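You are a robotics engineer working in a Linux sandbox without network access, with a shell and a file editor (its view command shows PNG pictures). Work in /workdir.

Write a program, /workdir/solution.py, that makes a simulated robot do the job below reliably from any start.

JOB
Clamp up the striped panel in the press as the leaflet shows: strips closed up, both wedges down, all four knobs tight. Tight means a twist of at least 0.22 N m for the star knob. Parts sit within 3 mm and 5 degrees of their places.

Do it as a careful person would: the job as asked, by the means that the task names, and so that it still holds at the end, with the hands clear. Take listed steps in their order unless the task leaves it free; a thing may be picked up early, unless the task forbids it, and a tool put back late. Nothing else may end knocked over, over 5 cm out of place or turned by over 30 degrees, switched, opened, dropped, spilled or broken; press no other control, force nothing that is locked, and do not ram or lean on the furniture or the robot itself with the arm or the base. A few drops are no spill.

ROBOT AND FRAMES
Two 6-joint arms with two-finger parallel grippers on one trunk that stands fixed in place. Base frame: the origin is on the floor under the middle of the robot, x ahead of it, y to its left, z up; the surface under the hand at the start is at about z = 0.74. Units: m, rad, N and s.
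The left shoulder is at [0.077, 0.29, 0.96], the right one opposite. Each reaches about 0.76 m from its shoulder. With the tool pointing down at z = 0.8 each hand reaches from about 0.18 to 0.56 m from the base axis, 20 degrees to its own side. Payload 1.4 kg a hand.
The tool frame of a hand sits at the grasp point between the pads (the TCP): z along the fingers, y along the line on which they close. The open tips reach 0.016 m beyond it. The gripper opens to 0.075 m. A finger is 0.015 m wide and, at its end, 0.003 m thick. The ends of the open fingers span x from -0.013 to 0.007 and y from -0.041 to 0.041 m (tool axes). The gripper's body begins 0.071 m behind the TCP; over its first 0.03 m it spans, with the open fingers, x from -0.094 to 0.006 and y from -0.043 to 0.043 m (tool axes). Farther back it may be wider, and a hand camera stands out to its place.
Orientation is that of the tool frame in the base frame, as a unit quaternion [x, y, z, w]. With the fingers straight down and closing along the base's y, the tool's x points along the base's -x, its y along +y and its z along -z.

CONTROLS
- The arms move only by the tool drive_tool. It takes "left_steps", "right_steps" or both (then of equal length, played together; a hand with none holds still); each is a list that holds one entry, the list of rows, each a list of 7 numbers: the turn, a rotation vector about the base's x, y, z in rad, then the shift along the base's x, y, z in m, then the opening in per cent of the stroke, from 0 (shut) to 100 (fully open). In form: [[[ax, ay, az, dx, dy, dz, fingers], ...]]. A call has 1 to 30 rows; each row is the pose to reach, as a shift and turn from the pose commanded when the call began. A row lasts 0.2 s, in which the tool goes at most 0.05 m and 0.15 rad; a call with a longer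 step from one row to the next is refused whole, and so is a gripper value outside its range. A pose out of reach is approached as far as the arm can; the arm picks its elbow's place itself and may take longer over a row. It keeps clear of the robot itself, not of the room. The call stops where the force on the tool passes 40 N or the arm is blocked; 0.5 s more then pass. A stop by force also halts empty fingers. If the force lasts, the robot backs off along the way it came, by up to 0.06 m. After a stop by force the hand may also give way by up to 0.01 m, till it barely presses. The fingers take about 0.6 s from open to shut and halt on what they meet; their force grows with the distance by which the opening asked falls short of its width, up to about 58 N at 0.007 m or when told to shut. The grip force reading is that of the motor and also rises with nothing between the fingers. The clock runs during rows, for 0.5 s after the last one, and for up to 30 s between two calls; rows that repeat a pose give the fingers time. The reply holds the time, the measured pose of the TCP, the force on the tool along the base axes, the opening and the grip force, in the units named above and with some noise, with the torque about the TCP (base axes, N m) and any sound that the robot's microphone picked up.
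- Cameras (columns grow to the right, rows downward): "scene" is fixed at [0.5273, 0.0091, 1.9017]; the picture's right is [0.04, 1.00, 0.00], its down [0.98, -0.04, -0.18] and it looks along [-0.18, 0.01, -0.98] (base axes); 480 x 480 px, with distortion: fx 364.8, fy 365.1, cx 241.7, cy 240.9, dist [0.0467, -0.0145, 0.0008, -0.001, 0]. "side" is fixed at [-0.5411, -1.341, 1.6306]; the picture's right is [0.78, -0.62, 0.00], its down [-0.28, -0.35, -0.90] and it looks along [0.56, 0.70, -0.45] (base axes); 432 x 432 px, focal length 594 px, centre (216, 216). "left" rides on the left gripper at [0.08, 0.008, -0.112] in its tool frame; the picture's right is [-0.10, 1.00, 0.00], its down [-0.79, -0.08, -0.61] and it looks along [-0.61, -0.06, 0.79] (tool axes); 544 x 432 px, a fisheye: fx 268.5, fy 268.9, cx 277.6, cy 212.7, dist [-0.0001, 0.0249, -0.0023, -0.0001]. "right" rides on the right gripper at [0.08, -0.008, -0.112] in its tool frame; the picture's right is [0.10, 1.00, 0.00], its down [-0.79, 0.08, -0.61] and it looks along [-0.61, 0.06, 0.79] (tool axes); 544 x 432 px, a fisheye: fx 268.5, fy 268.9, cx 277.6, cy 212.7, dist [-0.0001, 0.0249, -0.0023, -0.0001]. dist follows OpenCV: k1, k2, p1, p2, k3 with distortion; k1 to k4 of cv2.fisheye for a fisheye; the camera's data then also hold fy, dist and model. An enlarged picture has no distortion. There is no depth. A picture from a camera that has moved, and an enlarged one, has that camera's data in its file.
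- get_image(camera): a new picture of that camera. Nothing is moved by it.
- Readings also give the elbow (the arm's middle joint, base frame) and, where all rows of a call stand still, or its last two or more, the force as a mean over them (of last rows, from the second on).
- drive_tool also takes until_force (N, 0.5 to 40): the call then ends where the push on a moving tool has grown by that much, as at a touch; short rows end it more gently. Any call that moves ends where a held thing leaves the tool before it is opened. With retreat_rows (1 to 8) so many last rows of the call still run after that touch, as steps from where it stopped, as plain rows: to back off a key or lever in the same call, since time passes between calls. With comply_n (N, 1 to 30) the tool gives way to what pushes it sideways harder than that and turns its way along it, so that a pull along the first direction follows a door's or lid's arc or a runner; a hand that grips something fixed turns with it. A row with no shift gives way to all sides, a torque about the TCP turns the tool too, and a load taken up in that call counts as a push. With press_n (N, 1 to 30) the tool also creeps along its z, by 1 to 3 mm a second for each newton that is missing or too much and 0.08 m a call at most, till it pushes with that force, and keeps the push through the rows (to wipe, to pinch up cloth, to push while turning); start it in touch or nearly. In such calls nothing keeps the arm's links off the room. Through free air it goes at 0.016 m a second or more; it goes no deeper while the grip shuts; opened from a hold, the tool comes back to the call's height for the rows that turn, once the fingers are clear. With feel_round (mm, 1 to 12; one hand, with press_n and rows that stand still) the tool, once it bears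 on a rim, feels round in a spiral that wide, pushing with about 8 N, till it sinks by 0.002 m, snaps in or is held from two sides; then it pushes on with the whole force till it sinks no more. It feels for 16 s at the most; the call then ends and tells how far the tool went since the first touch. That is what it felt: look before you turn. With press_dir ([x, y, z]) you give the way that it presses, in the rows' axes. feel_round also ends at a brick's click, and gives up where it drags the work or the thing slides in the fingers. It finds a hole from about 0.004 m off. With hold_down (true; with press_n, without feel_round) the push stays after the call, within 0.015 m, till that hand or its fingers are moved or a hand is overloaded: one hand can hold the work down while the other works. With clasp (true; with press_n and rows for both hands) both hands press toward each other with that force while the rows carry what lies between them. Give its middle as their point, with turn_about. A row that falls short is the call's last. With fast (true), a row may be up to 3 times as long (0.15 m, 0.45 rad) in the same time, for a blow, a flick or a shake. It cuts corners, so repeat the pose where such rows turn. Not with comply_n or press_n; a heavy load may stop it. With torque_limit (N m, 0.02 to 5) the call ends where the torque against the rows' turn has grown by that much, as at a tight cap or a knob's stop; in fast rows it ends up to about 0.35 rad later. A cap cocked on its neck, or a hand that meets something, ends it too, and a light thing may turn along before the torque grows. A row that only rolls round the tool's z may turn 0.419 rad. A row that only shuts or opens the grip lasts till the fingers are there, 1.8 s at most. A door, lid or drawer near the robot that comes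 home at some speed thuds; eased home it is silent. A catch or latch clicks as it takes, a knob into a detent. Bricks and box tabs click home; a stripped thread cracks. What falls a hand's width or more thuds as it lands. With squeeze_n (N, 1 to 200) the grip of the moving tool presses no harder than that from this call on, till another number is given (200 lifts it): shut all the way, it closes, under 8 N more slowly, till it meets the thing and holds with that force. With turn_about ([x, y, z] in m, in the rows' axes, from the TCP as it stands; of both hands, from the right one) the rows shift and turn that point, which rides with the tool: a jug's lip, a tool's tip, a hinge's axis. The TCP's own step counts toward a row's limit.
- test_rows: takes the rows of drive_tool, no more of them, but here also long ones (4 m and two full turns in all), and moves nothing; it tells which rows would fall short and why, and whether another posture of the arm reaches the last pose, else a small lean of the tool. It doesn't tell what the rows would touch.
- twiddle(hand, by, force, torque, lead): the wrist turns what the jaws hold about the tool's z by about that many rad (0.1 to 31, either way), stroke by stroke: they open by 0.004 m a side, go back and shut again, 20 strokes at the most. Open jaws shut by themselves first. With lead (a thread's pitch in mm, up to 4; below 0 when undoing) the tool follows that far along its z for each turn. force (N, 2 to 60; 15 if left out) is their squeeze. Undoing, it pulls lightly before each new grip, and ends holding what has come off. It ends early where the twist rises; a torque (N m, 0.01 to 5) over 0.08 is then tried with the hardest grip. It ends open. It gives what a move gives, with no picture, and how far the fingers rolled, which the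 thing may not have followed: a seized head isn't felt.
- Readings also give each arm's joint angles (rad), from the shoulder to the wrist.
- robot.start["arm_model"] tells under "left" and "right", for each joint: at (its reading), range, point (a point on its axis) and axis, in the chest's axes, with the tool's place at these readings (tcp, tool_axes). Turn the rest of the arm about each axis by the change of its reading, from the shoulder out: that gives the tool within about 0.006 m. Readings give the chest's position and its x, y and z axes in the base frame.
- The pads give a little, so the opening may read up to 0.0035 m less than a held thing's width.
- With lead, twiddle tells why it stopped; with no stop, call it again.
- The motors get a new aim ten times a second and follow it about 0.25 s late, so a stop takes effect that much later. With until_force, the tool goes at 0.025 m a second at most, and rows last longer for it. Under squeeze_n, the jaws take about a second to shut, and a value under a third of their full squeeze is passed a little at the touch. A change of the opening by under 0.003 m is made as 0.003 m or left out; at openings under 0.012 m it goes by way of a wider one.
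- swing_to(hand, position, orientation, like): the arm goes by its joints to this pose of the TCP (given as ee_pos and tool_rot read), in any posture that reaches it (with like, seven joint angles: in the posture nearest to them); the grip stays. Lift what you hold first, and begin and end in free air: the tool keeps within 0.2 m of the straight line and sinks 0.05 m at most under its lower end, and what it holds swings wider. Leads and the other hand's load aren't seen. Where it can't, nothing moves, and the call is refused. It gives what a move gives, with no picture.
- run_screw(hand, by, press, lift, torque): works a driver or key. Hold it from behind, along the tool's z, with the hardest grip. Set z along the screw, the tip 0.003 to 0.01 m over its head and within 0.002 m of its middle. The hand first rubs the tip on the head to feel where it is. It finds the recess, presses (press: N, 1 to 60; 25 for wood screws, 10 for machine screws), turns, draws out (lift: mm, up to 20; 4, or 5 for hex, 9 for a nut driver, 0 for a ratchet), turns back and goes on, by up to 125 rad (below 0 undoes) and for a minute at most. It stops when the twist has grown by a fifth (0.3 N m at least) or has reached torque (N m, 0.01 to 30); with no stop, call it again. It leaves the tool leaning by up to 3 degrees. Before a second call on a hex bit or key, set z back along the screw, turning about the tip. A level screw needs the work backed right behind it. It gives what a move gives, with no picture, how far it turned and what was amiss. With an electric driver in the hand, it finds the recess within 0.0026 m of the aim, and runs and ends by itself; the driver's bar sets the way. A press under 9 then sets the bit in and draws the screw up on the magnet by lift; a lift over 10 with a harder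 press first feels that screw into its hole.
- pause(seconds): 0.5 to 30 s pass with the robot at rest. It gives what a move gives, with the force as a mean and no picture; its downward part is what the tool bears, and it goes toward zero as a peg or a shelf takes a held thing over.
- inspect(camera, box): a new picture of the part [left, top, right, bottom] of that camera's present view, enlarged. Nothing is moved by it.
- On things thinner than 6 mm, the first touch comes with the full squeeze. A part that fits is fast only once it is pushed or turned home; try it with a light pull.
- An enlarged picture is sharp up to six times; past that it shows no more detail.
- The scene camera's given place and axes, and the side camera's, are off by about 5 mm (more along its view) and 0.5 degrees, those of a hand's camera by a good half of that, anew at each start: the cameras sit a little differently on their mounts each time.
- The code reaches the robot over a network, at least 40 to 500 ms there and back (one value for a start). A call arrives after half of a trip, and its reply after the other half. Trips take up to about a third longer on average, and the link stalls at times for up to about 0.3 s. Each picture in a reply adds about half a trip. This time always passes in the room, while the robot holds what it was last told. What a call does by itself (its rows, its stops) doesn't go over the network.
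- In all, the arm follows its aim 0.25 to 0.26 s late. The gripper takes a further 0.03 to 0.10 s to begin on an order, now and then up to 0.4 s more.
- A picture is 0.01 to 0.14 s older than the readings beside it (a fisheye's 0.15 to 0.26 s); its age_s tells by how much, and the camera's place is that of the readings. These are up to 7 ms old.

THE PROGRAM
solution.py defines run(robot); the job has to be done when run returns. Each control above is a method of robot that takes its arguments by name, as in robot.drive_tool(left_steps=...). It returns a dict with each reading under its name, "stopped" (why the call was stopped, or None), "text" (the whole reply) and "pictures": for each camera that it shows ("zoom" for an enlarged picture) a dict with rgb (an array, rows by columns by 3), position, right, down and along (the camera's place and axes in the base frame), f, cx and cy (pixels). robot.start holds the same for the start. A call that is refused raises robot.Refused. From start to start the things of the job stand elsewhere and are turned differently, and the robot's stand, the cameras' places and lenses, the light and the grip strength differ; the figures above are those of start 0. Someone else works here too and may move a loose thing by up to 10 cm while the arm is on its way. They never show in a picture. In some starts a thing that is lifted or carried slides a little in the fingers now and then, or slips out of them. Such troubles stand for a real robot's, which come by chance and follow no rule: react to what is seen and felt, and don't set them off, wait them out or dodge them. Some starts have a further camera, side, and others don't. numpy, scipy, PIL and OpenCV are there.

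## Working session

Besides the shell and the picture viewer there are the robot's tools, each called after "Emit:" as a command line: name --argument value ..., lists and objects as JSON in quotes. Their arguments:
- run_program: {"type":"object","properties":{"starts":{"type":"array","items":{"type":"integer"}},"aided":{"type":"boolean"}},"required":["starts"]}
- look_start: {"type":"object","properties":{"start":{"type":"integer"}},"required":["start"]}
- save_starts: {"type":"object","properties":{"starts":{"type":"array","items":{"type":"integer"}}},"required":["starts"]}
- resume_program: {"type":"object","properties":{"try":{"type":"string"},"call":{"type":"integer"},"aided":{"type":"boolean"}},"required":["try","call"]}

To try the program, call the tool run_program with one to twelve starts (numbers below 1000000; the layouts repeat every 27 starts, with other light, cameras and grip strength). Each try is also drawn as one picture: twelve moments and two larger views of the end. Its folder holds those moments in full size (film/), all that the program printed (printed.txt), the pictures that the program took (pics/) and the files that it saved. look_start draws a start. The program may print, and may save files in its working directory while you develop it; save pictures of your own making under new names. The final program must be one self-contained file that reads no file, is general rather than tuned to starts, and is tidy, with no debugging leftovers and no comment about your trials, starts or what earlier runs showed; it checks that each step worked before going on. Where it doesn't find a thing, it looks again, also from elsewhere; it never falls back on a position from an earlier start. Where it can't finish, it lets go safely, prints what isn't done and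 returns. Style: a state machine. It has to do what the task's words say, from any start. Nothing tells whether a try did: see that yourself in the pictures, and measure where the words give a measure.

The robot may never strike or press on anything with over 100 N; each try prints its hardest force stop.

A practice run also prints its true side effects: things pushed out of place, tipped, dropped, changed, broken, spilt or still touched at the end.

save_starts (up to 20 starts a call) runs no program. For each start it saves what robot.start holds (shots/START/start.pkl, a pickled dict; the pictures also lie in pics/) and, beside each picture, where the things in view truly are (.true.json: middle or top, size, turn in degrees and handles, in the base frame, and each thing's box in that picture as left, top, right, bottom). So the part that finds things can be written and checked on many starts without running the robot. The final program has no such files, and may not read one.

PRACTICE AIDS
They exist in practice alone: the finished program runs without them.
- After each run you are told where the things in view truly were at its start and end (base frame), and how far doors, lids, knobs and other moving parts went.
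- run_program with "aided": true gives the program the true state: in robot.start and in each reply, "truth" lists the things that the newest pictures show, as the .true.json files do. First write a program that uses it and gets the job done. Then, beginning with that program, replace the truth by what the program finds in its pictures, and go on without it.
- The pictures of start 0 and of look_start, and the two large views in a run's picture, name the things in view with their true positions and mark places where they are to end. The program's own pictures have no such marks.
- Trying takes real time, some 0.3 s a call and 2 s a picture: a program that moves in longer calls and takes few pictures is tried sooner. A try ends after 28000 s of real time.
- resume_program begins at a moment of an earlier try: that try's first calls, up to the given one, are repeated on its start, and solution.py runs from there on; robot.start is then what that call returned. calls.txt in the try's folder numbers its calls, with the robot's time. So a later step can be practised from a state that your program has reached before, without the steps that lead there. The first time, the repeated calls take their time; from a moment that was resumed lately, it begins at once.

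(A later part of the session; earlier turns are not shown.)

```bash
cd /workdir; cat src/a_base.py src/b_kin.py
```

```text
import time
from contextlib import suppress
from enum import Enum, auto
from itertools import islice

import cv2
import numpy as np
from scipy.spatial import ConvexHull
from scipy.spatial.transform import Rotation

cv2.setNumThreads(1)
np.set_printoptions(precision=2, suppress=True, linewidth=220)  #D
def note(*a): print(*[round(float(x), 4) if isinstance(x, (float, np.floating)) else x for x in a], file=open("notes.txt", "a"))  #D

# ---------------------------------------------------------------- geometry

X, Y, Z = np.eye(3)
BENCH = 0.74


def rot(v):
    return cv2.Rodrigues(np.asarray(v, float))[0]


def rotvec(R):
    return Rotation.from_matrix(R).as_rotvec()


def wrap(a, period=2 * np.pi):
    return (a + period / 2) % period - period / 2


def skew(v):
    return np.array([[0, -v[2], v[1]], [v[2], 0, -v[0]], [-v[1], v[0], 0]])


def unit(v):
    return v / np.linalg.norm(v, axis=-1, keepdims=True)


class Pose:
    """A rigid placement; `a @ b` chains two, `a(points)` maps points."""

    def __init__(self, p=(0, 0, 0), R=np.eye(3)):
        self.p, self.R = np.array(p, float), np.array(R, float)

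    @staticmethod
    def flat(x, y, z, yaw=0.0):
        return Pose((x, y, z), rot(Z * yaw))

    def __matmul__(self, other):
        return Pose(self.p + self.R @ other.p, self.R @ other.R)

    def __call__(self, points):
        return np.asarray(points, float) @ self.R.T + self.p

    @property
    def inv(self):
        return Pose(-self.R.T @ self.p, self.R.T)

    @property
    def yaw(self):
        return np.arctan2(self.R[1, 0], self.R[0, 0])

    @property
    def tilt(self):
        return np.arccos(np.clip(self.R[2, 2], -1, 1))

    def shifted(self, d):
        return Pose(self.p + d, self.R)

    def nudged(self, twist, pivot=None):
        """Shift by twist[:3] and turn by twist[3:] about the pivot, in the outer frame's axes."""
        pivot = self.p if pivot is None else pivot
        M = rot(twist[3:])
        return Pose(pivot + M @ (self.p - pivot) + twist[:3], M @ self.R)

    @staticmethod
    def of(twist):
        return Pose(twist[:3], rot(twist[3:]))

    def twist_to(self, other):
        return np.r_[other.p - self.p, rotvec(other.R @ self.R.T)]


def tool_axes(heading, lean=0.0):
    """Jaws level and across the heading; the fingers lean from straight down toward the heading."""
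    return rot(Z * heading) @ rot(-Y * lean) @ np.diag([-1.0, 1.0, -1.0])


# ---------------------------------------------------------------- shapes

BOX_EDGES = [(0, 1), (2, 3), (4, 5), (6, 7), (0, 2), (1, 3), (4, 6), (5, 7), (0, 4), (1, 5), (2, 6), (3, 7)]


def box(x0, x1, y0, y1, z0, z1):
    return np.array([[x, y, z] for x in (x0, x1) for y in (y0, y1) for z in (z0, z1)], float)


def ring(x, y, z, r, n=16):
    a = np.arange(n) * 2 * np.pi / n
    return np.c_[x + r * np.cos(a), y + r * np.sin(a), np.full(n, z)]


def post(x, y, r, z0, z1):
    return np.r_[ring(x, y, z0, r, 10), ring(x, y, z1, r, 10)]


def faces(corners):
    """The planes (normal, offset) round the convex solid with these corners."""
    return np.unique(np.round(ConvexHull(corners).equations, 7), axis=0)


def depth_in(points, solid):
    """Positive inside the solid, negative outside."""
    return -(points @ solid[:, :3].T + solid[:, 3]).max(-1)


def line_samples(a, b, step):
    a, d = np.asarray(a, float), np.subtract(b, a)
    n = max(2, int(np.linalg.norm(d) / step))
    return a + np.outer((np.arange(n) + 0.5) / n, d), np.tile(unit(d), (n, 1))


def loop_samples(points):
    return points, unit(np.roll(points, -1, 0) - np.roll(points, 1, 0))


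class Shape:
    """Convex solids, and points with tangents on the edges that a camera can see; rims show only in outline."""

    def __init__(self, boxes=(), curves=(), studs=(), solids=(), rims=(), step=0.004):
        self.studs, self.rims = studs, rims
        self.solids = [faces(corners) for corners in boxes]
        parts = [self._real(*line_samples(c[a], c[b], step)) for c in boxes for a, b in BOX_EDGES] + list(curves)
        self.P, self.T = (np.concatenate(x) for x in zip(*parts))
        others = [post(x, y, r * 0.97, z0, z1) for x, y, r, z0, z1 in studs] + list(solids)
        self.solids += [faces(corners) for corners in others]
        self.pieces = list(boxes) + others
        self.corners = np.concatenate(self.pieces)
        self.skin = np.concatenate([self.corners, self.P] + [P for P, _ in rims])
        self.low, self.high = self.corners.min(0), self.corners.max(0)
        self.middle = (self.low + self.high) / 2
        self.radius = np.linalg.norm(self.corners - self.middle, axis=1).max()

    def _real(self, P, T):
        """Drop edge points that lie inside the union of the boxes or on a flat part of its skin."""
        u = unit(np.cross(T, [0.36, 0.48, 0.8]))
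        a = (np.arange(16) * np.pi / 8 + 0.1)[:, None, None]
        around = P + 3e-4 * (np.cos(a) * u + np.sin(a) * np.cross(T, u))
        filled = np.any([depth_in(around, s) > 0 for s in self.solids], 0).sum(0)
        keep = (np.abs(filled - 8) > 1) & (filled < 15)
        return P[keep], T[keep]

    def edges(self, eye):
        """The fixed edges and the outlines of the round studs as seen from the eye."""
        parts = [(self.P, self.T)]
        for P, T in self.rims:
            outline = ~self.hides(P, 2 * P - eye)
            parts.append((P[outline], T[outline]))
        for x, y, r, z0, z1 in self.studs:
            toward = np.arctan2(eye[1] - y, eye[0] - x)
            half = np.arccos(r / max(np.hypot(eye[0] - x, eye[1] - y), 1.01 * r))
            for a in (toward - half, toward + half):
                u, v = x + r * np.cos(a), y + r * np.sin(a)
                parts.append(line_samples((u, v, z0), (u, v, z1), 0.0025))
        return tuple(np.concatenate(x) for x in zip(*parts))

    def gap(self, points, beyond):
        """About how near the points come to this shape; anything over `beyond` is not told apart."""
        points = points[np.all((points > self.low - beyond) & (points < self.high + beyond), 1)]
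        return min(beyond, *(-depth_in(points, s).max() for s in self.solids)) if len(points) else beyond

    def hides(self, points, eye):
        """Which of the points this shape covers from the eye (all in its own frame)."""
        D = eye - points
        along = np.clip(((self.middle - points) * D).sum(1) / (D * D).sum(1), 0, 1)
        near = np.flatnonzero(np.linalg.norm(points + along[:, None] * D - self.middle, axis=1) < self.radius)
        covered = np.zeros(len(points), bool)
        for solid in self.solids if len(near) else ():
            if np.any(depth_in(eye, solid) > 0):
                continue
            height = points[near] @ solid[:, :3].T + solid[:, 3] + 1e-4
            slope = D[near] @ solid[:, :3].T
            slope[np.abs(slope) < 1e-12] = 1e-12
            t = -height / slope
            covered[near] |= np.where(slope < 0, t, 0).max(1).clip(0) < np.where(slope > 0, t, 1).min(1).clip(None, 1)
        return covered


def gap_between(shape, other, pose, beyond):
    """About how near another shape, at that pose in this one's frame, comes to it."""
    middle = pose(other.middle)
    if np.linalg.norm(middle - np.clip(middle, shape.low, shape.high)) > other.radius + beyond:
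        return beyond
    return min(shape.gap(pose(other.skin), beyond), other.gap(pose.inv(shape.skin), beyond))


# The press's frame: origin on the bench amid the studs, x toward the fence.
RUNNER_TOP, PANEL_TOP, BAR_TOP, STUD_TOP = 0.032, 0.050, 0.070, 0.084
FENCE_X, RAIL_END_X, RAIL_Y = 0.1085, -0.084, 0.1212
STUD_X, STUD_Y, SLOT_Y = 0.1213, 0.0551, 0.1002
STRIP_HALF, STRIP_HEIGHT, TONGUE = 0.120, 0.018, 0.004


def press_shape():
    boxes = [box(-0.1362, 0.1360, -0.1422, 0.1422, 0, 0.012), box(FENCE_X, 0.1345, -0.1362, 0.1362, 0.012, 0.047)]
    curves, studs = [], []
    for s in (-1, 1):
        block = box(-0.1343, -0.1030, s * 0.0821, s * 0.1182, 0.012, 0.0472)
        block[[5, 7], 0] = -0.1085
        boxes += [block,
                  box(RAIL_END_X, FENCE_X, s * RAIL_Y, s * 0.1362, 0.012, 0.041),
                  box(-0.1103, FENCE_X, s * STUD_Y - 0.013, s * STUD_Y + 0.013, 0.012, RUNNER_TOP),
                  box(-0.1343, -0.1103, s * STUD_Y - 0.013, s * STUD_Y + 0.013, 0.012, 0.047)]
        for e in (-1, 1):
            studs.append((e * STUD_X, s * STUD_Y, 0.004, 0.047, STUD_TOP - 0.001))
            curves += [loop_samples(ring(e * STUD_X, s * STUD_Y, STUD_TOP, 0.003, 8)),
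                       loop_samples(ring(e * 0.0902, s * 0.0221, 0.01201, 0.0038, 8))]
    return Shape(boxes, curves, studs)


def strip_shape(width, tongues=False):
    """Along x, standing on z = 0; the width is that of the top face."""
    boxes = [box(-STRIP_HALF, STRIP_HALF, -width / 2, width / 2, 0, STRIP_HEIGHT)]
    if tongues:
        boxes.append(box(-STRIP_HALF, STRIP_HALF, -width / 2 - TONGUE, width / 2 + TONGUE, 0.006, 0.012))
    return Shape(boxes)


def bar_shape():
    holes = [loop_samples(ring(e * STUD_X, 0, 0.02001, 0.005, 14)) for e in (-1, 1)]
    return Shape([box(-0.136, 0.136, -0.013, 0.013, 0, 0.020)], holes)


def wedge_shape():
    """The upright face looks along +x, the sloping one along -x."""
    body = box(-0.0135, 0.0135, -0.015, 0.015, 0, 0.045)
    body[[0, 2], 0] = -0.0065
    return Shape([body], step=0.002)


def knob_shape():
    """A lobe points along x."""
    a = np.arange(42) * np.pi / 21
    r = 0.0175 + 0.0013 * np.cos(6 * a)
    stars = [np.c_[r * np.cos(a), r * np.sin(a), np.full(len(a), z)] for z in (0.0105, 0.0203)]
    return Shape(curves=[loop_samples(ring(0, 0, 0.02201, r, n)) for r, n in ((0.00624, 24), (0.0043, 20))],
                 rims=[loop_samples(c) for c in stars + [ring(0, 0, 0.02201, 0.0161, 30), ring(0, 0, 0, 0.010, 32)]],
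                 studs=[(0, 0, 0.010, 0, 0.0105)], solids=[post(0, 0, 0.0165, 0.0105, 0.0219)])


def leaflet_shape():
    """The sheet's foot lies along y; it leans back toward +x on its stand."""
    sheet = np.array([[0, -0.209, 0.004], [0, 0.209, 0.004], [0.15, 0.209, 0.268], [0.15, -0.209, 0.268]])
    return Shape(curves=[line_samples(a, b, 0.006) for a, b in zip(sheet, np.roll(sheet, 1, 0))],
                 solids=[np.r_[sheet, box(0, 0.193, -0.209, 0.209, 0, 0.001)]])


SHAPES = {"press": press_shape(), "leaflet": leaflet_shape(), "wide ash": strip_shape(0.036), "narrow ash": strip_shape(0.026),
          "wide walnut": strip_shape(0.028, True), "narrow walnut": strip_shape(0.020, True),
          "bar": bar_shape(), "wedge": wedge_shape(), "knob": knob_shape()}


# ---------------------------------------------------------------- pictures

class View:
    """One picture with its lens; points are given in the camera's own frame."""

    def __init__(self, picture):
        u, _, v = np.linalg.svd(np.array([picture["right"], picture["down"], picture["along"]], float).T)
        self.given = Pose(picture["position"], u @ v)
        self.rgb = np.asarray(picture["rgb"])
        self.focal = np.array([picture["f"], picture.get("fy", picture["f"])], float)
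        self.centre = np.array([picture["cx"], picture["cy"]], float)
        self.dist = np.array(picture.get("dist", np.zeros(5)), float)
        self.fisheye = picture.get("model") == "fisheye"
        self.size = np.array(self.rgb.shape[1::-1])
        self._smooth = self._maps = None

    def pixels(self, C):
        k, xy = self.dist, C[..., :2]
        if self.fisheye:
            r = np.linalg.norm(xy, axis=-1)
            t = np.arctan2(r, C[..., 2])
            s = t * t
            n = xy * (t * (1 + s * (k[0] + s * (k[1] + s * (k[2] + s * k[3])))) / np.maximum(r, 1e-9))[..., None]
        else:
            n = xy / np.maximum(C[..., 2:], 1e-4)
            s = np.minimum((n * n).sum(-1, keepdims=True), 2)
            n = n * (1 + s * (k[0] + s * (k[1] + s * k[4])) + 2 * (n @ k[[3, 2]])[..., None]) + s * k[[3, 2]]
        return n * self.focal + self.centre

    def shows(self, C, margin=4):
        uv = self.pixels(C)
        inside = (C[..., 2] > 0.01) & np.all((uv > margin) & (uv < self.size - 1 - margin), -1)
        return inside & (np.linalg.norm(uv - self.centre, axis=-1) < 1.1 * self.focal[0]) if self.fisheye else inside

    def gradient(self, C):
        """Pixels per metre of a point's motion: N x 2 x 3."""
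        uv = self.pixels(C)
        return np.stack([(self.pixels(C + 1e-5 * e) - uv) / 1e-5 for e in (X, Y, Z)], -1)

    @property
    def smooth(self):
        if self._smooth is None:
            self._smooth = cv2.GaussianBlur(np.sqrt(self.rgb.astype(np.float32) + 8) * 16, (0, 0), 0.7)
        return self._smooth

    @property
    def edge_maps(self):
        """For each of eight normal directions, the distance to the nearest edge that has it."""
        if self._maps is None:
            image = cv2.GaussianBlur(self.smooth, (0, 0), 0.8)
            gx, gy = cv2.Sobel(image, -1, 1, 0), cv2.Sobel(image, -1, 0, 1)
            size = np.hypot(gx, gy)
            best = size.argmax(2)[..., None]
            gx, gy = (np.take_along_axis(g, best, 2)[..., 0] for g in (gx, gy))
            low = max(12.0, 3.0 * np.percentile(size.max(2), 30))
            edge = cv2.Canny(gx.astype(np.int16), gy.astype(np.int16), low, 1.8 * low, L2gradient=True) > 0
            direction = np.arctan2(gy, gx) * 8 / np.pi
            self._maps = np.stack([cv2.distanceTransform(
                np.uint8(~(edge & (np.abs(wrap(direction - k, 8)) < 1.1))), cv2.DIST_L2, 3) for k in range(8)])
        return self._maps

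    def edge_peaks(self, uv, normal, reach, keep=3):
        """Offsets and strengths of the clearest colour steps along each normal."""
        s = np.arange(-reach - 1.5, reach + 1.51, 0.5)
        along = np.c_[-normal[:, 1], normal[:, 0]]
        profile = 0
        for side in (-1.5, 0, 1.5):
            g = ((uv + side * along)[:, None] + s[:, None] * normal[:, None]).astype(np.float32)
            profile = profile + cv2.remap(self.smooth, g[..., 0], g[..., 1], cv2.INTER_CUBIC, borderMode=cv2.BORDER_REPLICATE)
        step = np.linalg.norm(profile[:, 2:] - profile[:, :-2], axis=2) / 5.2
        a, b, c = step[:, :-2], step[:, 1:-1], step[:, 2:]
        strength = np.where((b > a) & (b >= c) & (b > 2.5), b, 0)
        offset = s[2:-2] + np.clip(0.25 * (a - c) / np.minimum(a - 2 * b + c, -1e-6), -0.5, 0.5)
        order = np.argsort(-strength, 1)[:, :keep]
        return np.take_along_axis(offset, order, 1), np.take_along_axis(strength, order, 1)


# ---------------------------------------------------------------- kinematics

SIDE = {"left": 1, "right": -1}
SHOULDER_X, SHOULDER_Y, SHOULDER_Z, SHOULDER_OUT = 0.06, 0.30, 0.96, 0.02
UPPER_ARM, FOREARM, WRIST, HAND = 0.264, np.array([0.245, 0, 0.06]), 0.074, np.array([0.1664, 0, -0.044])
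FLANGE_TO_TOOL = np.array([[0, 0, 1.0], [0, 1, 0], [-1, 0, 0]])
JOINT_LOW = np.array([-2.4, -1.4, 0.42, -1.48, 0.10, -2.0])
JOINT_HIGH = np.array([2.4, 2.0, 2.9, 1.48, 3.04, 2.0])


def shoulder(side):
    return np.array([SHOULDER_X, side * SHOULDER_Y, SHOULDER_Z])


def chain(side, q):
    """The tool's pose, and a point on and the axis of each of the six joints."""
    R1 = rot(-side * q[0] * Z)
    R2 = R1 @ rot(q[1] * Y)
    R3 = R2 @ rot((q[2] - np.pi / 2) * Y)
    R4 = R3 @ rot(q[3] * Y)
    R5 = R4 @ rot(side * (q[4] - np.pi / 2) * Z)
    R6 = R5 @ rot(-side * q[5] * X)
    points = np.cumsum([shoulder(side), R1[:, 0] * SHOULDER_OUT, R2[:, 2] * UPPER_ARM, R3 @ FOREARM, R4[:, 0] * WRIST, 0 * X], 0)
    axes = np.array([-side * Z, R1[:, 1], R1[:, 1], R1[:, 1], side * R4[:, 2], -side * R5[:, 0]])
    return Pose(points[5] + R6 @ HAND, R6 @ FLANGE_TO_TOOL), points, axes


def forward(side, q):
    return chain(side, q)[0]


def jacobian(side, q):
    tool, points, axes = chain(side, q)
    return np.r_[np.cross(axes, tool.p - points).T, axes.T]


def inverse(side, tool):
    """The joint angles for a tool pose, elbow up, or None if the arm is too short."""
    flange = tool.R @ FLANGE_TO_TOOL.T
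    wrist = tool.p - flange @ HAND - shoulder(side)
    swing = np.arctan2(wrist[1], wrist[0])
    R1 = rot(swing * Z)
    pointing = R1.T @ flange[:, 0]
    pitch, sway = np.arctan2(-pointing[2], pointing[0]), np.arcsin(np.clip(pointing[1], -1, 1))
    out = np.hypot(wrist[0], wrist[1]) - SHOULDER_OUT - WRIST * np.cos(pitch)
    up = wrist[2] + WRIST * np.sin(pitch)
    forearm = np.linalg.norm(FOREARM)
    cosine = (out * out + up * up - UPPER_ARM ** 2 - forearm ** 2) / (2 * UPPER_ARM * forearm)
    if abs(cosine) > 1:
        return None
    bend = np.arccos(cosine)
    q2 = np.arctan2(out, up) - np.arctan2(forearm * np.sin(bend), UPPER_ARM + forearm * cosine)
    q3 = bend + np.arctan2(FOREARM[2], FOREARM[0])
    roll = (R1 @ rot(pitch * Y) @ rot(sway * Z)).T @ flange
    return np.array([-side * swing, q2, q3, pitch - q2 - q3 + np.pi / 2, np.pi / 2 + side * sway,
                     -side * np.arctan2(roll[2, 1], roll[1, 1])])


def joint_room(q):
    """How far the posture is from the nearest joint limit; negative beyond it."""
    return -1.0 if q is None else min((q - JOINT_LOW).min(), (JOINT_HIGH - q).min())
```

```bash
cd /workdir; cat src/c_fit.py src/d_hand.py src/e_dev.py
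```

```text
# ---------------------------------------------------------------- matching shapes to pictures

FIXED = np.zeros((6, 0))
RANDOM = np.random.default_rng(1)


def lying(shift, turn):
    """The spread of a thing that may slide and turn on a level surface."""
    return np.diag([shift, shift, 0, 0, 0, turn])[:, [0, 1, 5]]


def loose(shift, turn):
    return np.diag(np.r_[np.broadcast_to(shift, 3), np.broadcast_to(turn, 3)])


class Item:
    """A shape in a match. The spread's columns are its one-sigma twists; a rider moves with the camera.

    A match tells how much of its edges is in view (seen), which share of that meets an edge in the
    picture (agree), and that share for the edges that fix its least certain motion (firm).
    """

    def __init__(self, shape, pose, spread=FIXED, rides=False, measured=True, outline=False):
        self.shape, self.start, self.pose, self.spread = shape, pose, pose, spread
        self.rides, self.measured, self.outline = rides, measured, outline
        self.seen, self.agree, self.firm, self.found = 0, 0.0, 0.0, False

    @property
    def quality(self):
        return (self.agree + self.firm) / 2 if self.spread.size else self.agree


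class Match:
    """Finds the camera's and the items' poses at which the items' edges meet those in the pictures."""

    def __init__(self, views, camera, spread, items):
        self.views, self.start, self.camera, self.spread, self.items = views, camera, camera, spread, items
        ends = np.cumsum([spread.shape[1]] + [item.spread.shape[1] for item in items])
        self.own = slice(0, ends[0])
        for item, a, b in zip(items, ends, ends[1:]):
            item.own = slice(a, b)
        self.z = np.zeros(ends[-1])
        self.cov = np.eye(ends[-1])
        self.score = self.agree = 0.0
        self._place(self.z)
        self._sample()

    def _place(self, z):
        self.z = z
        self.camera = self.start.nudged(self.spread @ z[self.own])
        for item in self.items:
            item.pose = item.start.nudged(item.spread @ z[item.own])
            item.frame = self.start if item.rides else self.camera
            item.local = item.frame.inv @ item.pose

    def _sample(self):
        """Choose the edge points that are in view, each in the sharpest picture that shows it."""
        self.groups = []
        eyes = [item.local.inv for item in self.items]
        for item, eye in zip(self.items, eyes):
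            if not item.measured:
                continue
            P, T = item.shape.edges(eye.p)
            C = item.local(P)
            which = np.full(len(P), -1)
            for k, view in sorted(enumerate(self.views), key=lambda e: e[1].focal[0]):
                which[view.shows(C)] = k
            keep = np.flatnonzero(which >= 0)
            for other, inward in zip(self.items, eyes):
                if len(keep) and not item.outline:
                    keep = keep[~other.shape.hides(inward(C[keep]), inward.p)]
            for k, view in enumerate(self.views):
                mine = keep[which[keep] == k]
                if len(mine):
                    length = np.linalg.norm(view.pixels(item.local(P[mine] + 1e-3 * T[mine])) - view.pixels(C[mine]), axis=1)
                    self.groups.append((item, view, P[mine], T[mine], np.clip(length * 1.5, 0, 1)))

    def _project(self):
        """For each picture: the points' pixels, normals, weights, items and their motion per variable."""
        out = {}
        for item, view, P, T, weight in self.groups:
            C = item.local(P)
            uv, G = view.pixels(C), view.gradient(C)
            tangent = unit(np.einsum("nij,nj->ni", G, T @ item.local.R.T) + 1e-9)
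            G = G @ item.frame.R.T
            J = np.zeros((len(P), 2, len(self.z)))
            lever = P @ item.pose.R.T
            J[..., item.own] = np.concatenate([G, np.cross(lever[:, None], G)], 2) @ item.spread
            if not item.rides:
                lever = lever + item.pose.p - self.camera.p
                J[..., self.own] = -np.concatenate([G, np.cross(lever[:, None], G)], 2) @ self.spread
            owner = np.full(len(P), self.items.index(item))
            out.setdefault(view, []).append((uv, np.c_[-tangent[:, 1], tangent[:, 0]], weight, owner, J))
        return [(view, *(np.concatenate(x) for x in zip(*parts))) for view, parts in out.items()]

    def search(self, tries=3, crowd=1200):
        """Anneal a crowd of guesses on the edge maps, then refine the best distinct ones."""
        total = sum(len(group[2]) for group in self.groups)
        if total < 12:
            return self.refine()
        parts = []
        for view, uv, normal, weight, _, J in self._project():
            pick = RANDOM.random(len(uv)) < weight * 350 / total
            facing = np.round(np.arctan2(normal[pick, 1], normal[pick, 0]) * 8 / np.pi).astype(int) % 8
            parts.append((view, np.float32(uv[pick]), facing, np.float32(J[pick])))
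        motion = np.concatenate([J.reshape(-1, len(self.z)) for *_, J in parts])
        _, size, axes = np.linalg.svd(motion / np.sqrt(max(len(motion), 1) / 2), full_matrices=False)
        axes, size = axes[size > 1.0], size[size > 1.0]
        if not len(size):
            return self.refine()
        parts = [(view, uv, facing, J @ np.float32(axes.T)) for view, uv, facing, J in parts]

        def cost(guesses, blur):
            misses = []
            for view, uv, facing, J in parts:
                at = (uv[..., None] + J @ np.float32(guesses.T) + 0.5).astype(np.int32)
                x, y = np.clip(at[:, 0], 0, view.size[0] - 1), np.clip(at[:, 1], 0, view.size[1] - 1)
                misses.append(np.minimum(view.edge_maps[facing[:, None], y, x] / blur, 1))
            return np.concatenate(misses).mean(0) + 0.004 * (guesses ** 2).sum(1)

        guesses = RANDOM.normal(size=(2 * crowd, len(size))) * 1.2
        guesses[0] = 0
        for blur in np.geomspace(np.clip(size[0] * 0.6, 3, 14), 2.5, 6):
            best = guesses[np.argsort(cost(guesses, blur))[:crowd // 12]]
            step = np.minimum(blur * 0.45 / size, 0.6)
            guesses = np.r_[best, np.repeat(best, 11, 0) + RANDOM.normal(size=(11 * len(best), len(size))) * step]
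        guesses = guesses[np.argsort(cost(guesses, 2.5))]
        results = []
        for _ in range(tries):
            if len(guesses):
                self._place(guesses[0] @ axes)
                self.refine((5, 3, 2))
                results.append((self.score, self.z))
                guesses = guesses[np.linalg.norm((guesses - guesses[0]) * size, axis=1) > 4]
        self._place(max(results, key=lambda r: r[0])[1])
        return self.refine((3, 2, 2))

    def brightness(self, C):
        """The pictures' brightness at points in the camera's frame, or NaN where they are hidden."""
        points, shade = C.reshape(-1, 3), np.full(C.shape[:-1], np.nan).ravel()
        hidden = np.any([item.shape.hides(item.local.inv(points), item.local.inv.p) for item in self.items], 0)
        for view in self.views:
            uv, shown = np.float32(view.pixels(points)), view.shows(points) & ~hidden
            shade[shown] = cv2.remap(np.float32(view.rgb).mean(2), uv[:, :1], uv[:, 1:], cv2.INTER_LINEAR)[shown, 0]
        return shade.reshape(C.shape[:-1])

    def retry(self, item, starts, spread):
        """Search for one item alone, from other starts and more widely, and keep what fits better."""
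        others = [Item(other.shape, item.frame @ other.local, measured=False) for other in self.items if other is not item]
        rivals = [Item(item.shape, start, spread) for start in starts]
        for rival in rivals:
            Match(self.views, item.frame, FIXED, [rival] + others).search(3, 720)
        best = max(rivals, key=lambda rival: rival.quality * min(2 * rival.seen / item.seen, 1))
        if best.quality > item.quality + 0.03 and best.agree > item.agree + 0.03 and 2 * best.seen > item.seen:
            item.start, self.z[item.own] = best.pose, 0
            self._place(self.z)
            self.refine()

    def refine(self, reaches=(5, 3, 2, 2)):
        """Robust least squares on the colour steps found across the edges."""
        self._sample()
        for item in self.items:
            item.seen, item.agree, item.firm = 0, 0.0, 0.0
        if not self.groups:
            return self
        for reach in reaches:
            rows = [(np.einsum("ni,nik->nk", normal, J), weight, owner, *view.edge_peaks(uv, normal, reach))
                    for view, uv, normal, weight, owner, J in self._project()]
            A, weight, owner, offset, strength = (np.concatenate(x) for x in zip(*rows))
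            trust = np.minimum(strength / 10, 1) * (strength / np.maximum(strength[:, :1], 1e-6)) ** 0.5
            step = np.zeros(len(self.z))
            for width in np.geomspace(reach / 2, max(reach / 5, 0.5), 4):
                miss = offset - (A @ step)[:, None]
                pull = trust / (1 + (miss / width) ** 2) ** 2
                nearest = pull.argmax(1)[:, None]
                w = np.take_along_axis(pull, nearest, 1)[:, 0] * weight / max(width, 1.2) ** 2
                information = (A.T * w) @ A + np.eye(len(step))
                step = np.linalg.solve(information, A.T @ (w * np.take_along_axis(offset, nearest, 1)[:, 0]) - self.z)
            self._place(self.z + step)
        hit = ((np.abs(offset - (A @ step)[:, None]) < 1.0) & (strength > 3)).any(1) * weight
        for k, item in enumerate(self.items):
            item.seen = weight[owner == k].sum()
            item.agree = hit[owner == k].sum() / max(item.seen, 1)
            mine = A[owner == k, item.own]
            if mine.size:
                whole, met = ((mine.T * w[owner == k]) @ mine + np.eye(mine.shape[1]) for w in (weight, hit))
                item.firm = np.linalg.eigvals(np.linalg.solve(whole, met)).real.min()
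        self.cov = np.linalg.inv(information)
        self.agree = hit.sum() / max(weight.sum(), 1)
        self.score = self.agree - 0.002 * self.z @ self.z
        return self


# ---------------------------------------------------------------- one arm

STROKE = 0.075
MOUNT = {"left": Pose((0.08, 0.008, -0.1117), rot([-0.4961, -0.5473, 1.6017])),
         "right": Pose((0.08, -0.008, -0.1113), rot([-0.5330, -0.4837, 1.4156]))}
PLAY = np.array([3.2, 1.0, 0.2, 0.6, 1.4, 1.0]) * 1e-3
FRICTION = np.array([4.5, 15.5, 9.0, 9.5, 9.7, 7.7]) * 1e-3
STIFFNESS = np.array([80.0, 80.0, 80.0, 10.0, 10.0, 10.0])
FLEX = np.array([0, 0.83, 0.12, 6.9, 7.8, 0]) * 1e-3
# What the readings leave out: joint offsets, the base's and the tip's twist, a passing twist, the wrist's flex.
ERROR_MEAN = np.r_[0, 3, 3, 22, 0, 0, 6, 0, -2, 0, -15, 0, np.zeros(13)] * 1e-3
PASSING = np.r_[[0.5] * 3, [1.7] * 3] * 1e-3
ERROR_SPREAD = np.r_[np.r_[5, 7, 4, 35, 16, 30, 15, 13, 6, 7, 9, 12, 2.5, 2.5, 2.5, 6, 6, 6] * 1e-3, PASSING, 2.5e-3]

FINGER_OUTLINES = np.array([[[3.8, 0.1, 15.2], [-4.4, 0, 15.0], [-6.7, 0, 14.4], [-19.0, 0, 0.2], [-31.0, 0.7, -13.4]],
                            [[3.8, 0.1, 15.2], [6.5, 1.5, 12.4], [6.4, 2.9, 5.2], [6.7, 6.4, -15.4], [8.8, 11.2, -29.7]]]) * 1e-3
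FINGER_SECTIONS = np.array([[-6, 5, 2, 16], [-13, 7, 3, 8], [-33, 7, 6.5, -15], [-80, 10, 26, -68]]) * 1e-3
TRUNK = Shape([box(-0.1, 0.165, -0.436, 0.436, 0.795, 0.857)],
              solids=[post(SHOULDER_X, s * SHOULDER_Y, 0.06, 0.857, 1.0) for s in (-1, 1)], step=0.01)
# The room that the robot itself keeps free round a hand, whatever its opening.
BULK = Shape([box(-0.095, 0.010, -0.062, 0.062, -0.085, -0.042)], step=0.01, solids=[
    np.r_[box(-0.013, 0.007, -0.047, 0.047, 0.015, 0.016), box(-0.06, 0.01, -0.062, 0.062, -0.043, -0.042)],
    box(-0.085, -0.005, -0.045, 0.045, -0.21, -0.085), box(0.06, 0.103, -0.022, 0.022, -0.133, -0.1)])
_HANDS = {}


class Trouble(Exception):
    """A step did not go as planned."""


def hand_shape(width):
    """The gripper and its camera in the tool's frame, with the fingers' outlines as edges."""
    key = round(width, 4)
    if key not in _HANDS:
        solids = [box(-0.094, 0.010, -0.045, 0.045, -0.105, -0.066), box(-0.085, -0.005, -0.04, 0.04, -0.21, -0.105),
                  box(-0.0105, 0.0105, -0.027, 0.027, -0.023, -0.001) @ rot(0.657 * Y) + [0.08, 0, -0.1115]]
        curves = []
        for s in (-1, 1):
            sections = [[[x, s * (key / 2 + y), z] for x in (x0, x1) for y in (0, thick)] for x0, x1, thick, z in FINGER_SECTIONS]
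            solids += [np.array(sections[0] + sections[1] + sections[2]), np.array(sections[2] + sections[3])]
            for outline in (FINGER_OUTLINES + [0, key / 2, 0]) * [1, s, 1]:
                curves += [line_samples(a, b, 0.001) for a, b in zip(outline, outline[1:])]
        _HANDS[key] = shape = Shape(curves=curves, solids=solids)
        shape.skin = np.r_[shape.corners, shape.P[::5]]
    return _HANDS[key]


def gravity_torque(side, q):
    tool, points, axes = chain(side, q)
    centres = np.r_[(points[1:4] + points[2:5]) / 2, tool([[-0.044, 0, -0.09]])]
    carried = np.array([11.8, 9.8, 4.4, 9.8]) * (np.arange(6)[:, None] <= [1, 2, 3, 5])
    lever = carried @ centres - carried.sum(1)[:, None] * points
    return axes[:, 1] * lever[:, 0] - axes[:, 0] * lever[:, 1]


class Hand:
    """Moves one arm by its joints, and learns from its camera where the readings are wrong."""

    def __init__(self, robot, name):
        self.robot, self.name, self.side = robot, name, SIDE[name]
        self.mount, self.lens = MOUNT[name], View(robot.start["pictures"][name])
        self.rest = Pose((0.08, 0.47 * self.side, 1.0), tool_axes(1.45 * self.side))
        self.errors, self.cov = ERROR_MEAN.copy(), np.diag(ERROR_SPREAD ** 2)
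        self.lead = np.array([-FRICTION, FRICTION]) + [0, -0.0007, -0.0023, 0.0009, 0, 0]
        self.q = np.delete(robot.start[name + "_joint angles"], 2)
        self._read(robot.start)
        self.aim, self.looked_at = self.motors.copy(), self.q
        self.opening, self.parked = STROKE, False
        self.held = self.grasp = self.slip = None

    def _read(self, reply):
        q = np.delete(reply[self.name + "_joint angles"], 2)
        told = Pose(reply[self.name + "_ee_pos"], Rotation.from_quat(reply[self.name + "_tool_rot"]).as_matrix())
        weight = np.r_[[5e3] * 3, [1e3] * 3]
        self.motors = q + np.linalg.lstsq(np.r_[jacobian(self.side, q) * weight[:, None], np.eye(6) * 2e3],
                                          np.r_[forward(self.side, q).twist_to(told) * weight, np.zeros(6)], rcond=None)[0]
        self.q = np.clip(self.q, self.motors - PLAY, self.motors + PLAY)
        self.width = reply[self.name + "_grip_width"]
        self.force, self.moment = np.array(reply[self.name + "_ft_force"]), np.array(reply[self.name + "_moment"])

    # ---- where the tool truly is

    def _model(self, errors):
        base = Pose().nudged(errors[6:12], shoulder(self.side))
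        return base, Pose.of(errors[12:18] + errors[18:24]), FLEX + np.eye(6)[3] * errors[24]

    def tool_at(self, q, errors=None):
        errors = self.errors if errors is None else errors
        base, tip, flex = self._model(errors)
        return base @ forward(self.side, q + errors[:6] + flex * gravity_torque(self.side, q)) @ tip

    @property
    def tool(self):
        return self.tool_at(self.q)

    def solve(self, pose, room=0.0):
        """The joint readings that bring the tool to this pose, or None."""
        base, tip, flex = self._model(self.errors)
        q = inverse(self.side, base.inv @ pose @ tip.inv)
        if q is not None:
            q = q - self.errors[:6]
            q = q - flex * gravity_torque(self.side, q)
        return q if joint_room(q) >= room else None

    def trunk_gap(self, q, held=None, grasp=None):
        """How near the hand, and what it holds, come to the robot's own trunk."""
        told = forward(self.side, q)
        bodies = [(BULK, told)] + ([(held.shape, told @ grasp)] if held else [])
        return min(gap_between(TRUNK, shape, pose, 0.02) for shape, pose in bodies)

    def picture(self, zoom=None):
        if zoom is None:
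            return View(self.robot.get_image(camera=self.name)["pictures"][self.name])
        return View(self.robot.inspect(camera=self.name, box=zoom)["pictures"]["zoom"])

    def box_round(self, point, size):
        """The part of the camera's view, so many pixels wide, that shows the point."""
        middle = np.clip(self.lens.pixels((self.tool @ self.mount).inv(point)), size / 2, self.lens.size - size / 2)
        return [int(a) for a in (*(middle - size / 2), *(middle + size / 2))]

    def camera_spread(self):
        """The camera's expected pose and the twists by which the errors may move it."""
        keep = np.exp(-np.linalg.norm(self.q - self.looked_at) / 0.4 - 0.1)
        fade = np.r_[np.ones(18), [keep] * 6, 1]
        self.errors, self.looked_at = self.errors * fade, self.q
        self.cov = self.cov * np.outer(fade, fade) + np.diag(np.r_[np.zeros(18), (1 - keep ** 2) * PASSING ** 2, 0])
        camera = self.tool @ self.mount
        return camera, np.array([camera.twist_to(self.tool_at(self.q, self.errors + 0.01 * e) @ self.mount) / 0.01
                                 for e in np.linalg.cholesky(self.cov).T]).T

    def learn(self, match):
        root, own = np.linalg.cholesky(self.cov), match.own
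        n = len(root)
        self.errors = self.errors + root @ match.z[own][:n]
        self.cov = root @ (match.cov[own, own][:n, :n] + 1e-4 * np.eye(n)) @ root.T

    def find_fingers(self):
        """Measure the camera's place on its mount from the fingers' outlines."""
        fingers = Item(hand_shape(self.width), Pose(), outline=True)
        match = Match([self.picture([180, 130, 376, 286])], MOUNT[self.name], loose(0.0025, 0.004), [fingers]).search(4, 2400)
        if fingers.agree > 0.6:
            self.mount = match.camera
        return fingers.agree > 0.6

    # ---- moving

    def park(self):
        if not self.parked:
            self.anchor(self.rest)
            self.parked = True

    def anchor(self, told):
        """Swing to a pose of the readings, which also makes the commanded pose known again."""
        turn, aim = Rotation.from_matrix(told.R).as_quat(), inverse(self.side, told)
        try:
            self._read(self.robot.swing_to(hand=self.name, position=told.p.tolist(), orientation=turn.tolist(),
                                           like=np.insert(aim, 2, 0).tolist()))
        except self.robot.Refused as refusal:
            self.aim = self.motors.copy()
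            raise Trouble(f"the {self.name} arm cannot swing: {refusal}")
        self.aim = aim

    def _drive(self, aims, **options):
        """Command these joint angles, one a row, with more rows wherever a step is too long."""
        poses = [forward(self.side, self.aim)]
        for a, b in zip([self.aim] + aims, aims):
            step = poses[-1].twist_to(forward(self.side, b))
            n = int(max(np.linalg.norm(step[:3]) / 0.043, np.linalg.norm(step[3:]) / 0.13)) + 1
            poses += [forward(self.side, a + (b - a) * (k + 1) / n) for k in range(n)]
        fingers = float(np.clip(100 * self.opening / STROKE, 0, 100))
        self.parked = False
        for first in range(0, len(poses) - 1, 30):
            rows = [np.roll(poses[first].twist_to(pose), 3).tolist() + [fingers] for pose in poses[first + 1:first + 31]]
            reply = self.robot.drive_tool(**{self.name + "_steps": [rows]}, **options)
            self._read(reply)
            if reply["stopped"]:
                self.aim = self.motors.copy()
                raise Trouble(f"the {self.name} arm stopped: {reply['stopped']}")
            if "out of reach" in reply["text"]:
                self.anchor(poses[first:first + 31][-1])
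        self.aim = aims[-1]

    def _give(self, q, force):
        """How far the joints' aims must lie ahead for the tool to exert this force and moment."""
        force = np.array(force, float)
        if self.held:
            tool, weight = forward(self.side, q), self.held.weight * Z
            force += np.r_[weight, np.cross(tool.R @ self.grasp(self.held.shape.middle), weight)]
        return jacobian(self.side, q).T @ force / STIFFNESS

    def can_push(self, pose, force):
        q = self.solve(pose)
        if q is None:
            return False
        aim = q + self._give(q, force)
        return joint_room(aim) > -0.02 and self.trunk_gap(aim) > 0.005

    def follow(self, path, force=np.zeros(6), ramp=None, learn=0.25, **options):
        """Run through joint angles, leading each joint by its play and friction, and end exerting the force."""
        last, motors, aims = self.q, self.motors, []
        lead = np.clip(self.aim - motors - self._give(last, np.zeros(6)), *self.lead)
        for k, q in enumerate(path):
            moves = np.abs(q - last) > 4e-4
            ahead = np.where(moves, q + PLAY * np.sign(q - last), motors)
            lead = np.clip(lead + 5 * (ahead - motors), *self.lead)
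            last, motors = np.where(moves, q, last), ahead
            aims.append(motors + lead + self._give(q, force * min((k + 1) / (ramp or len(path)), 1)))
        self._drive(aims, **options)
        note("move", self.name, len(path), "dq", (self.q - path[-1]) * 1e3, "dp", (self.tool.p - self.tool_at(path[-1]).p) * 1e3, "F", self.force, self.moment, "w", self.width)  #D
        self.lead -= learn * np.clip(self.motors - motors, -0.01, 0.01) * (self.lead == lead)

    def line(self, start, poses, step, turn=0.08):
        """Joint angles along straight lines through the poses, or None if any is out of reach."""
        path = []
        for a, b in zip([start] + list(poses), poses):
            twist = a.twist_to(b)
            n = int(max(np.linalg.norm(twist[:3]) / step, np.linalg.norm(twist[3:]) / turn)) + 1
            path += [self.solve(a.nudged(twist * (k + 1) / n), -0.04) for k in range(n)]
        return None if any(q is None for q in path) else path

    def move(self, *poses, step=0.008, **options):
        path = self.line(self.tool, poses, step)
        if path is None:
            raise Trouble(f"the {self.name} arm cannot reach")
        self.follow(path, **options)

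    def arrive(self, pose, last):
        """Go on to the pose, allowing for the miss at the last one; near full stretch the arm follows loosely."""
        for _ in range(2):
            miss = self.tool.p - last.p
            last = pose.shifted(-miss * np.clip(np.linalg.norm(miss) / 0.002 - 0.6, 0, 0.8))
            self.move(last if self.solve(last, -0.04) is not None else pose, step=0.004)
            if np.linalg.norm(self.tool.p - pose.p) < 0.0025:
                return

    def set_opening(self, width):
        self.opening = min(width, STROKE)
        self._drive([self.aim])
class DEV:  #D
    n = 0  #D
    hook = staticmethod(lambda job, state: None)  #D
    @staticmethod  #D
    def show(m):  #D
        import dev  #D
        DEV.n += 1; note("  pic", DEV.n)  #D
        cv2.imwrite(f"m{DEV.n:03d}.jpg", dev.grid([dev.draw(m, k, 1.5) for k in range(len(m.views))], len(m.views))[..., ::-1], [1, 85])  #D
```

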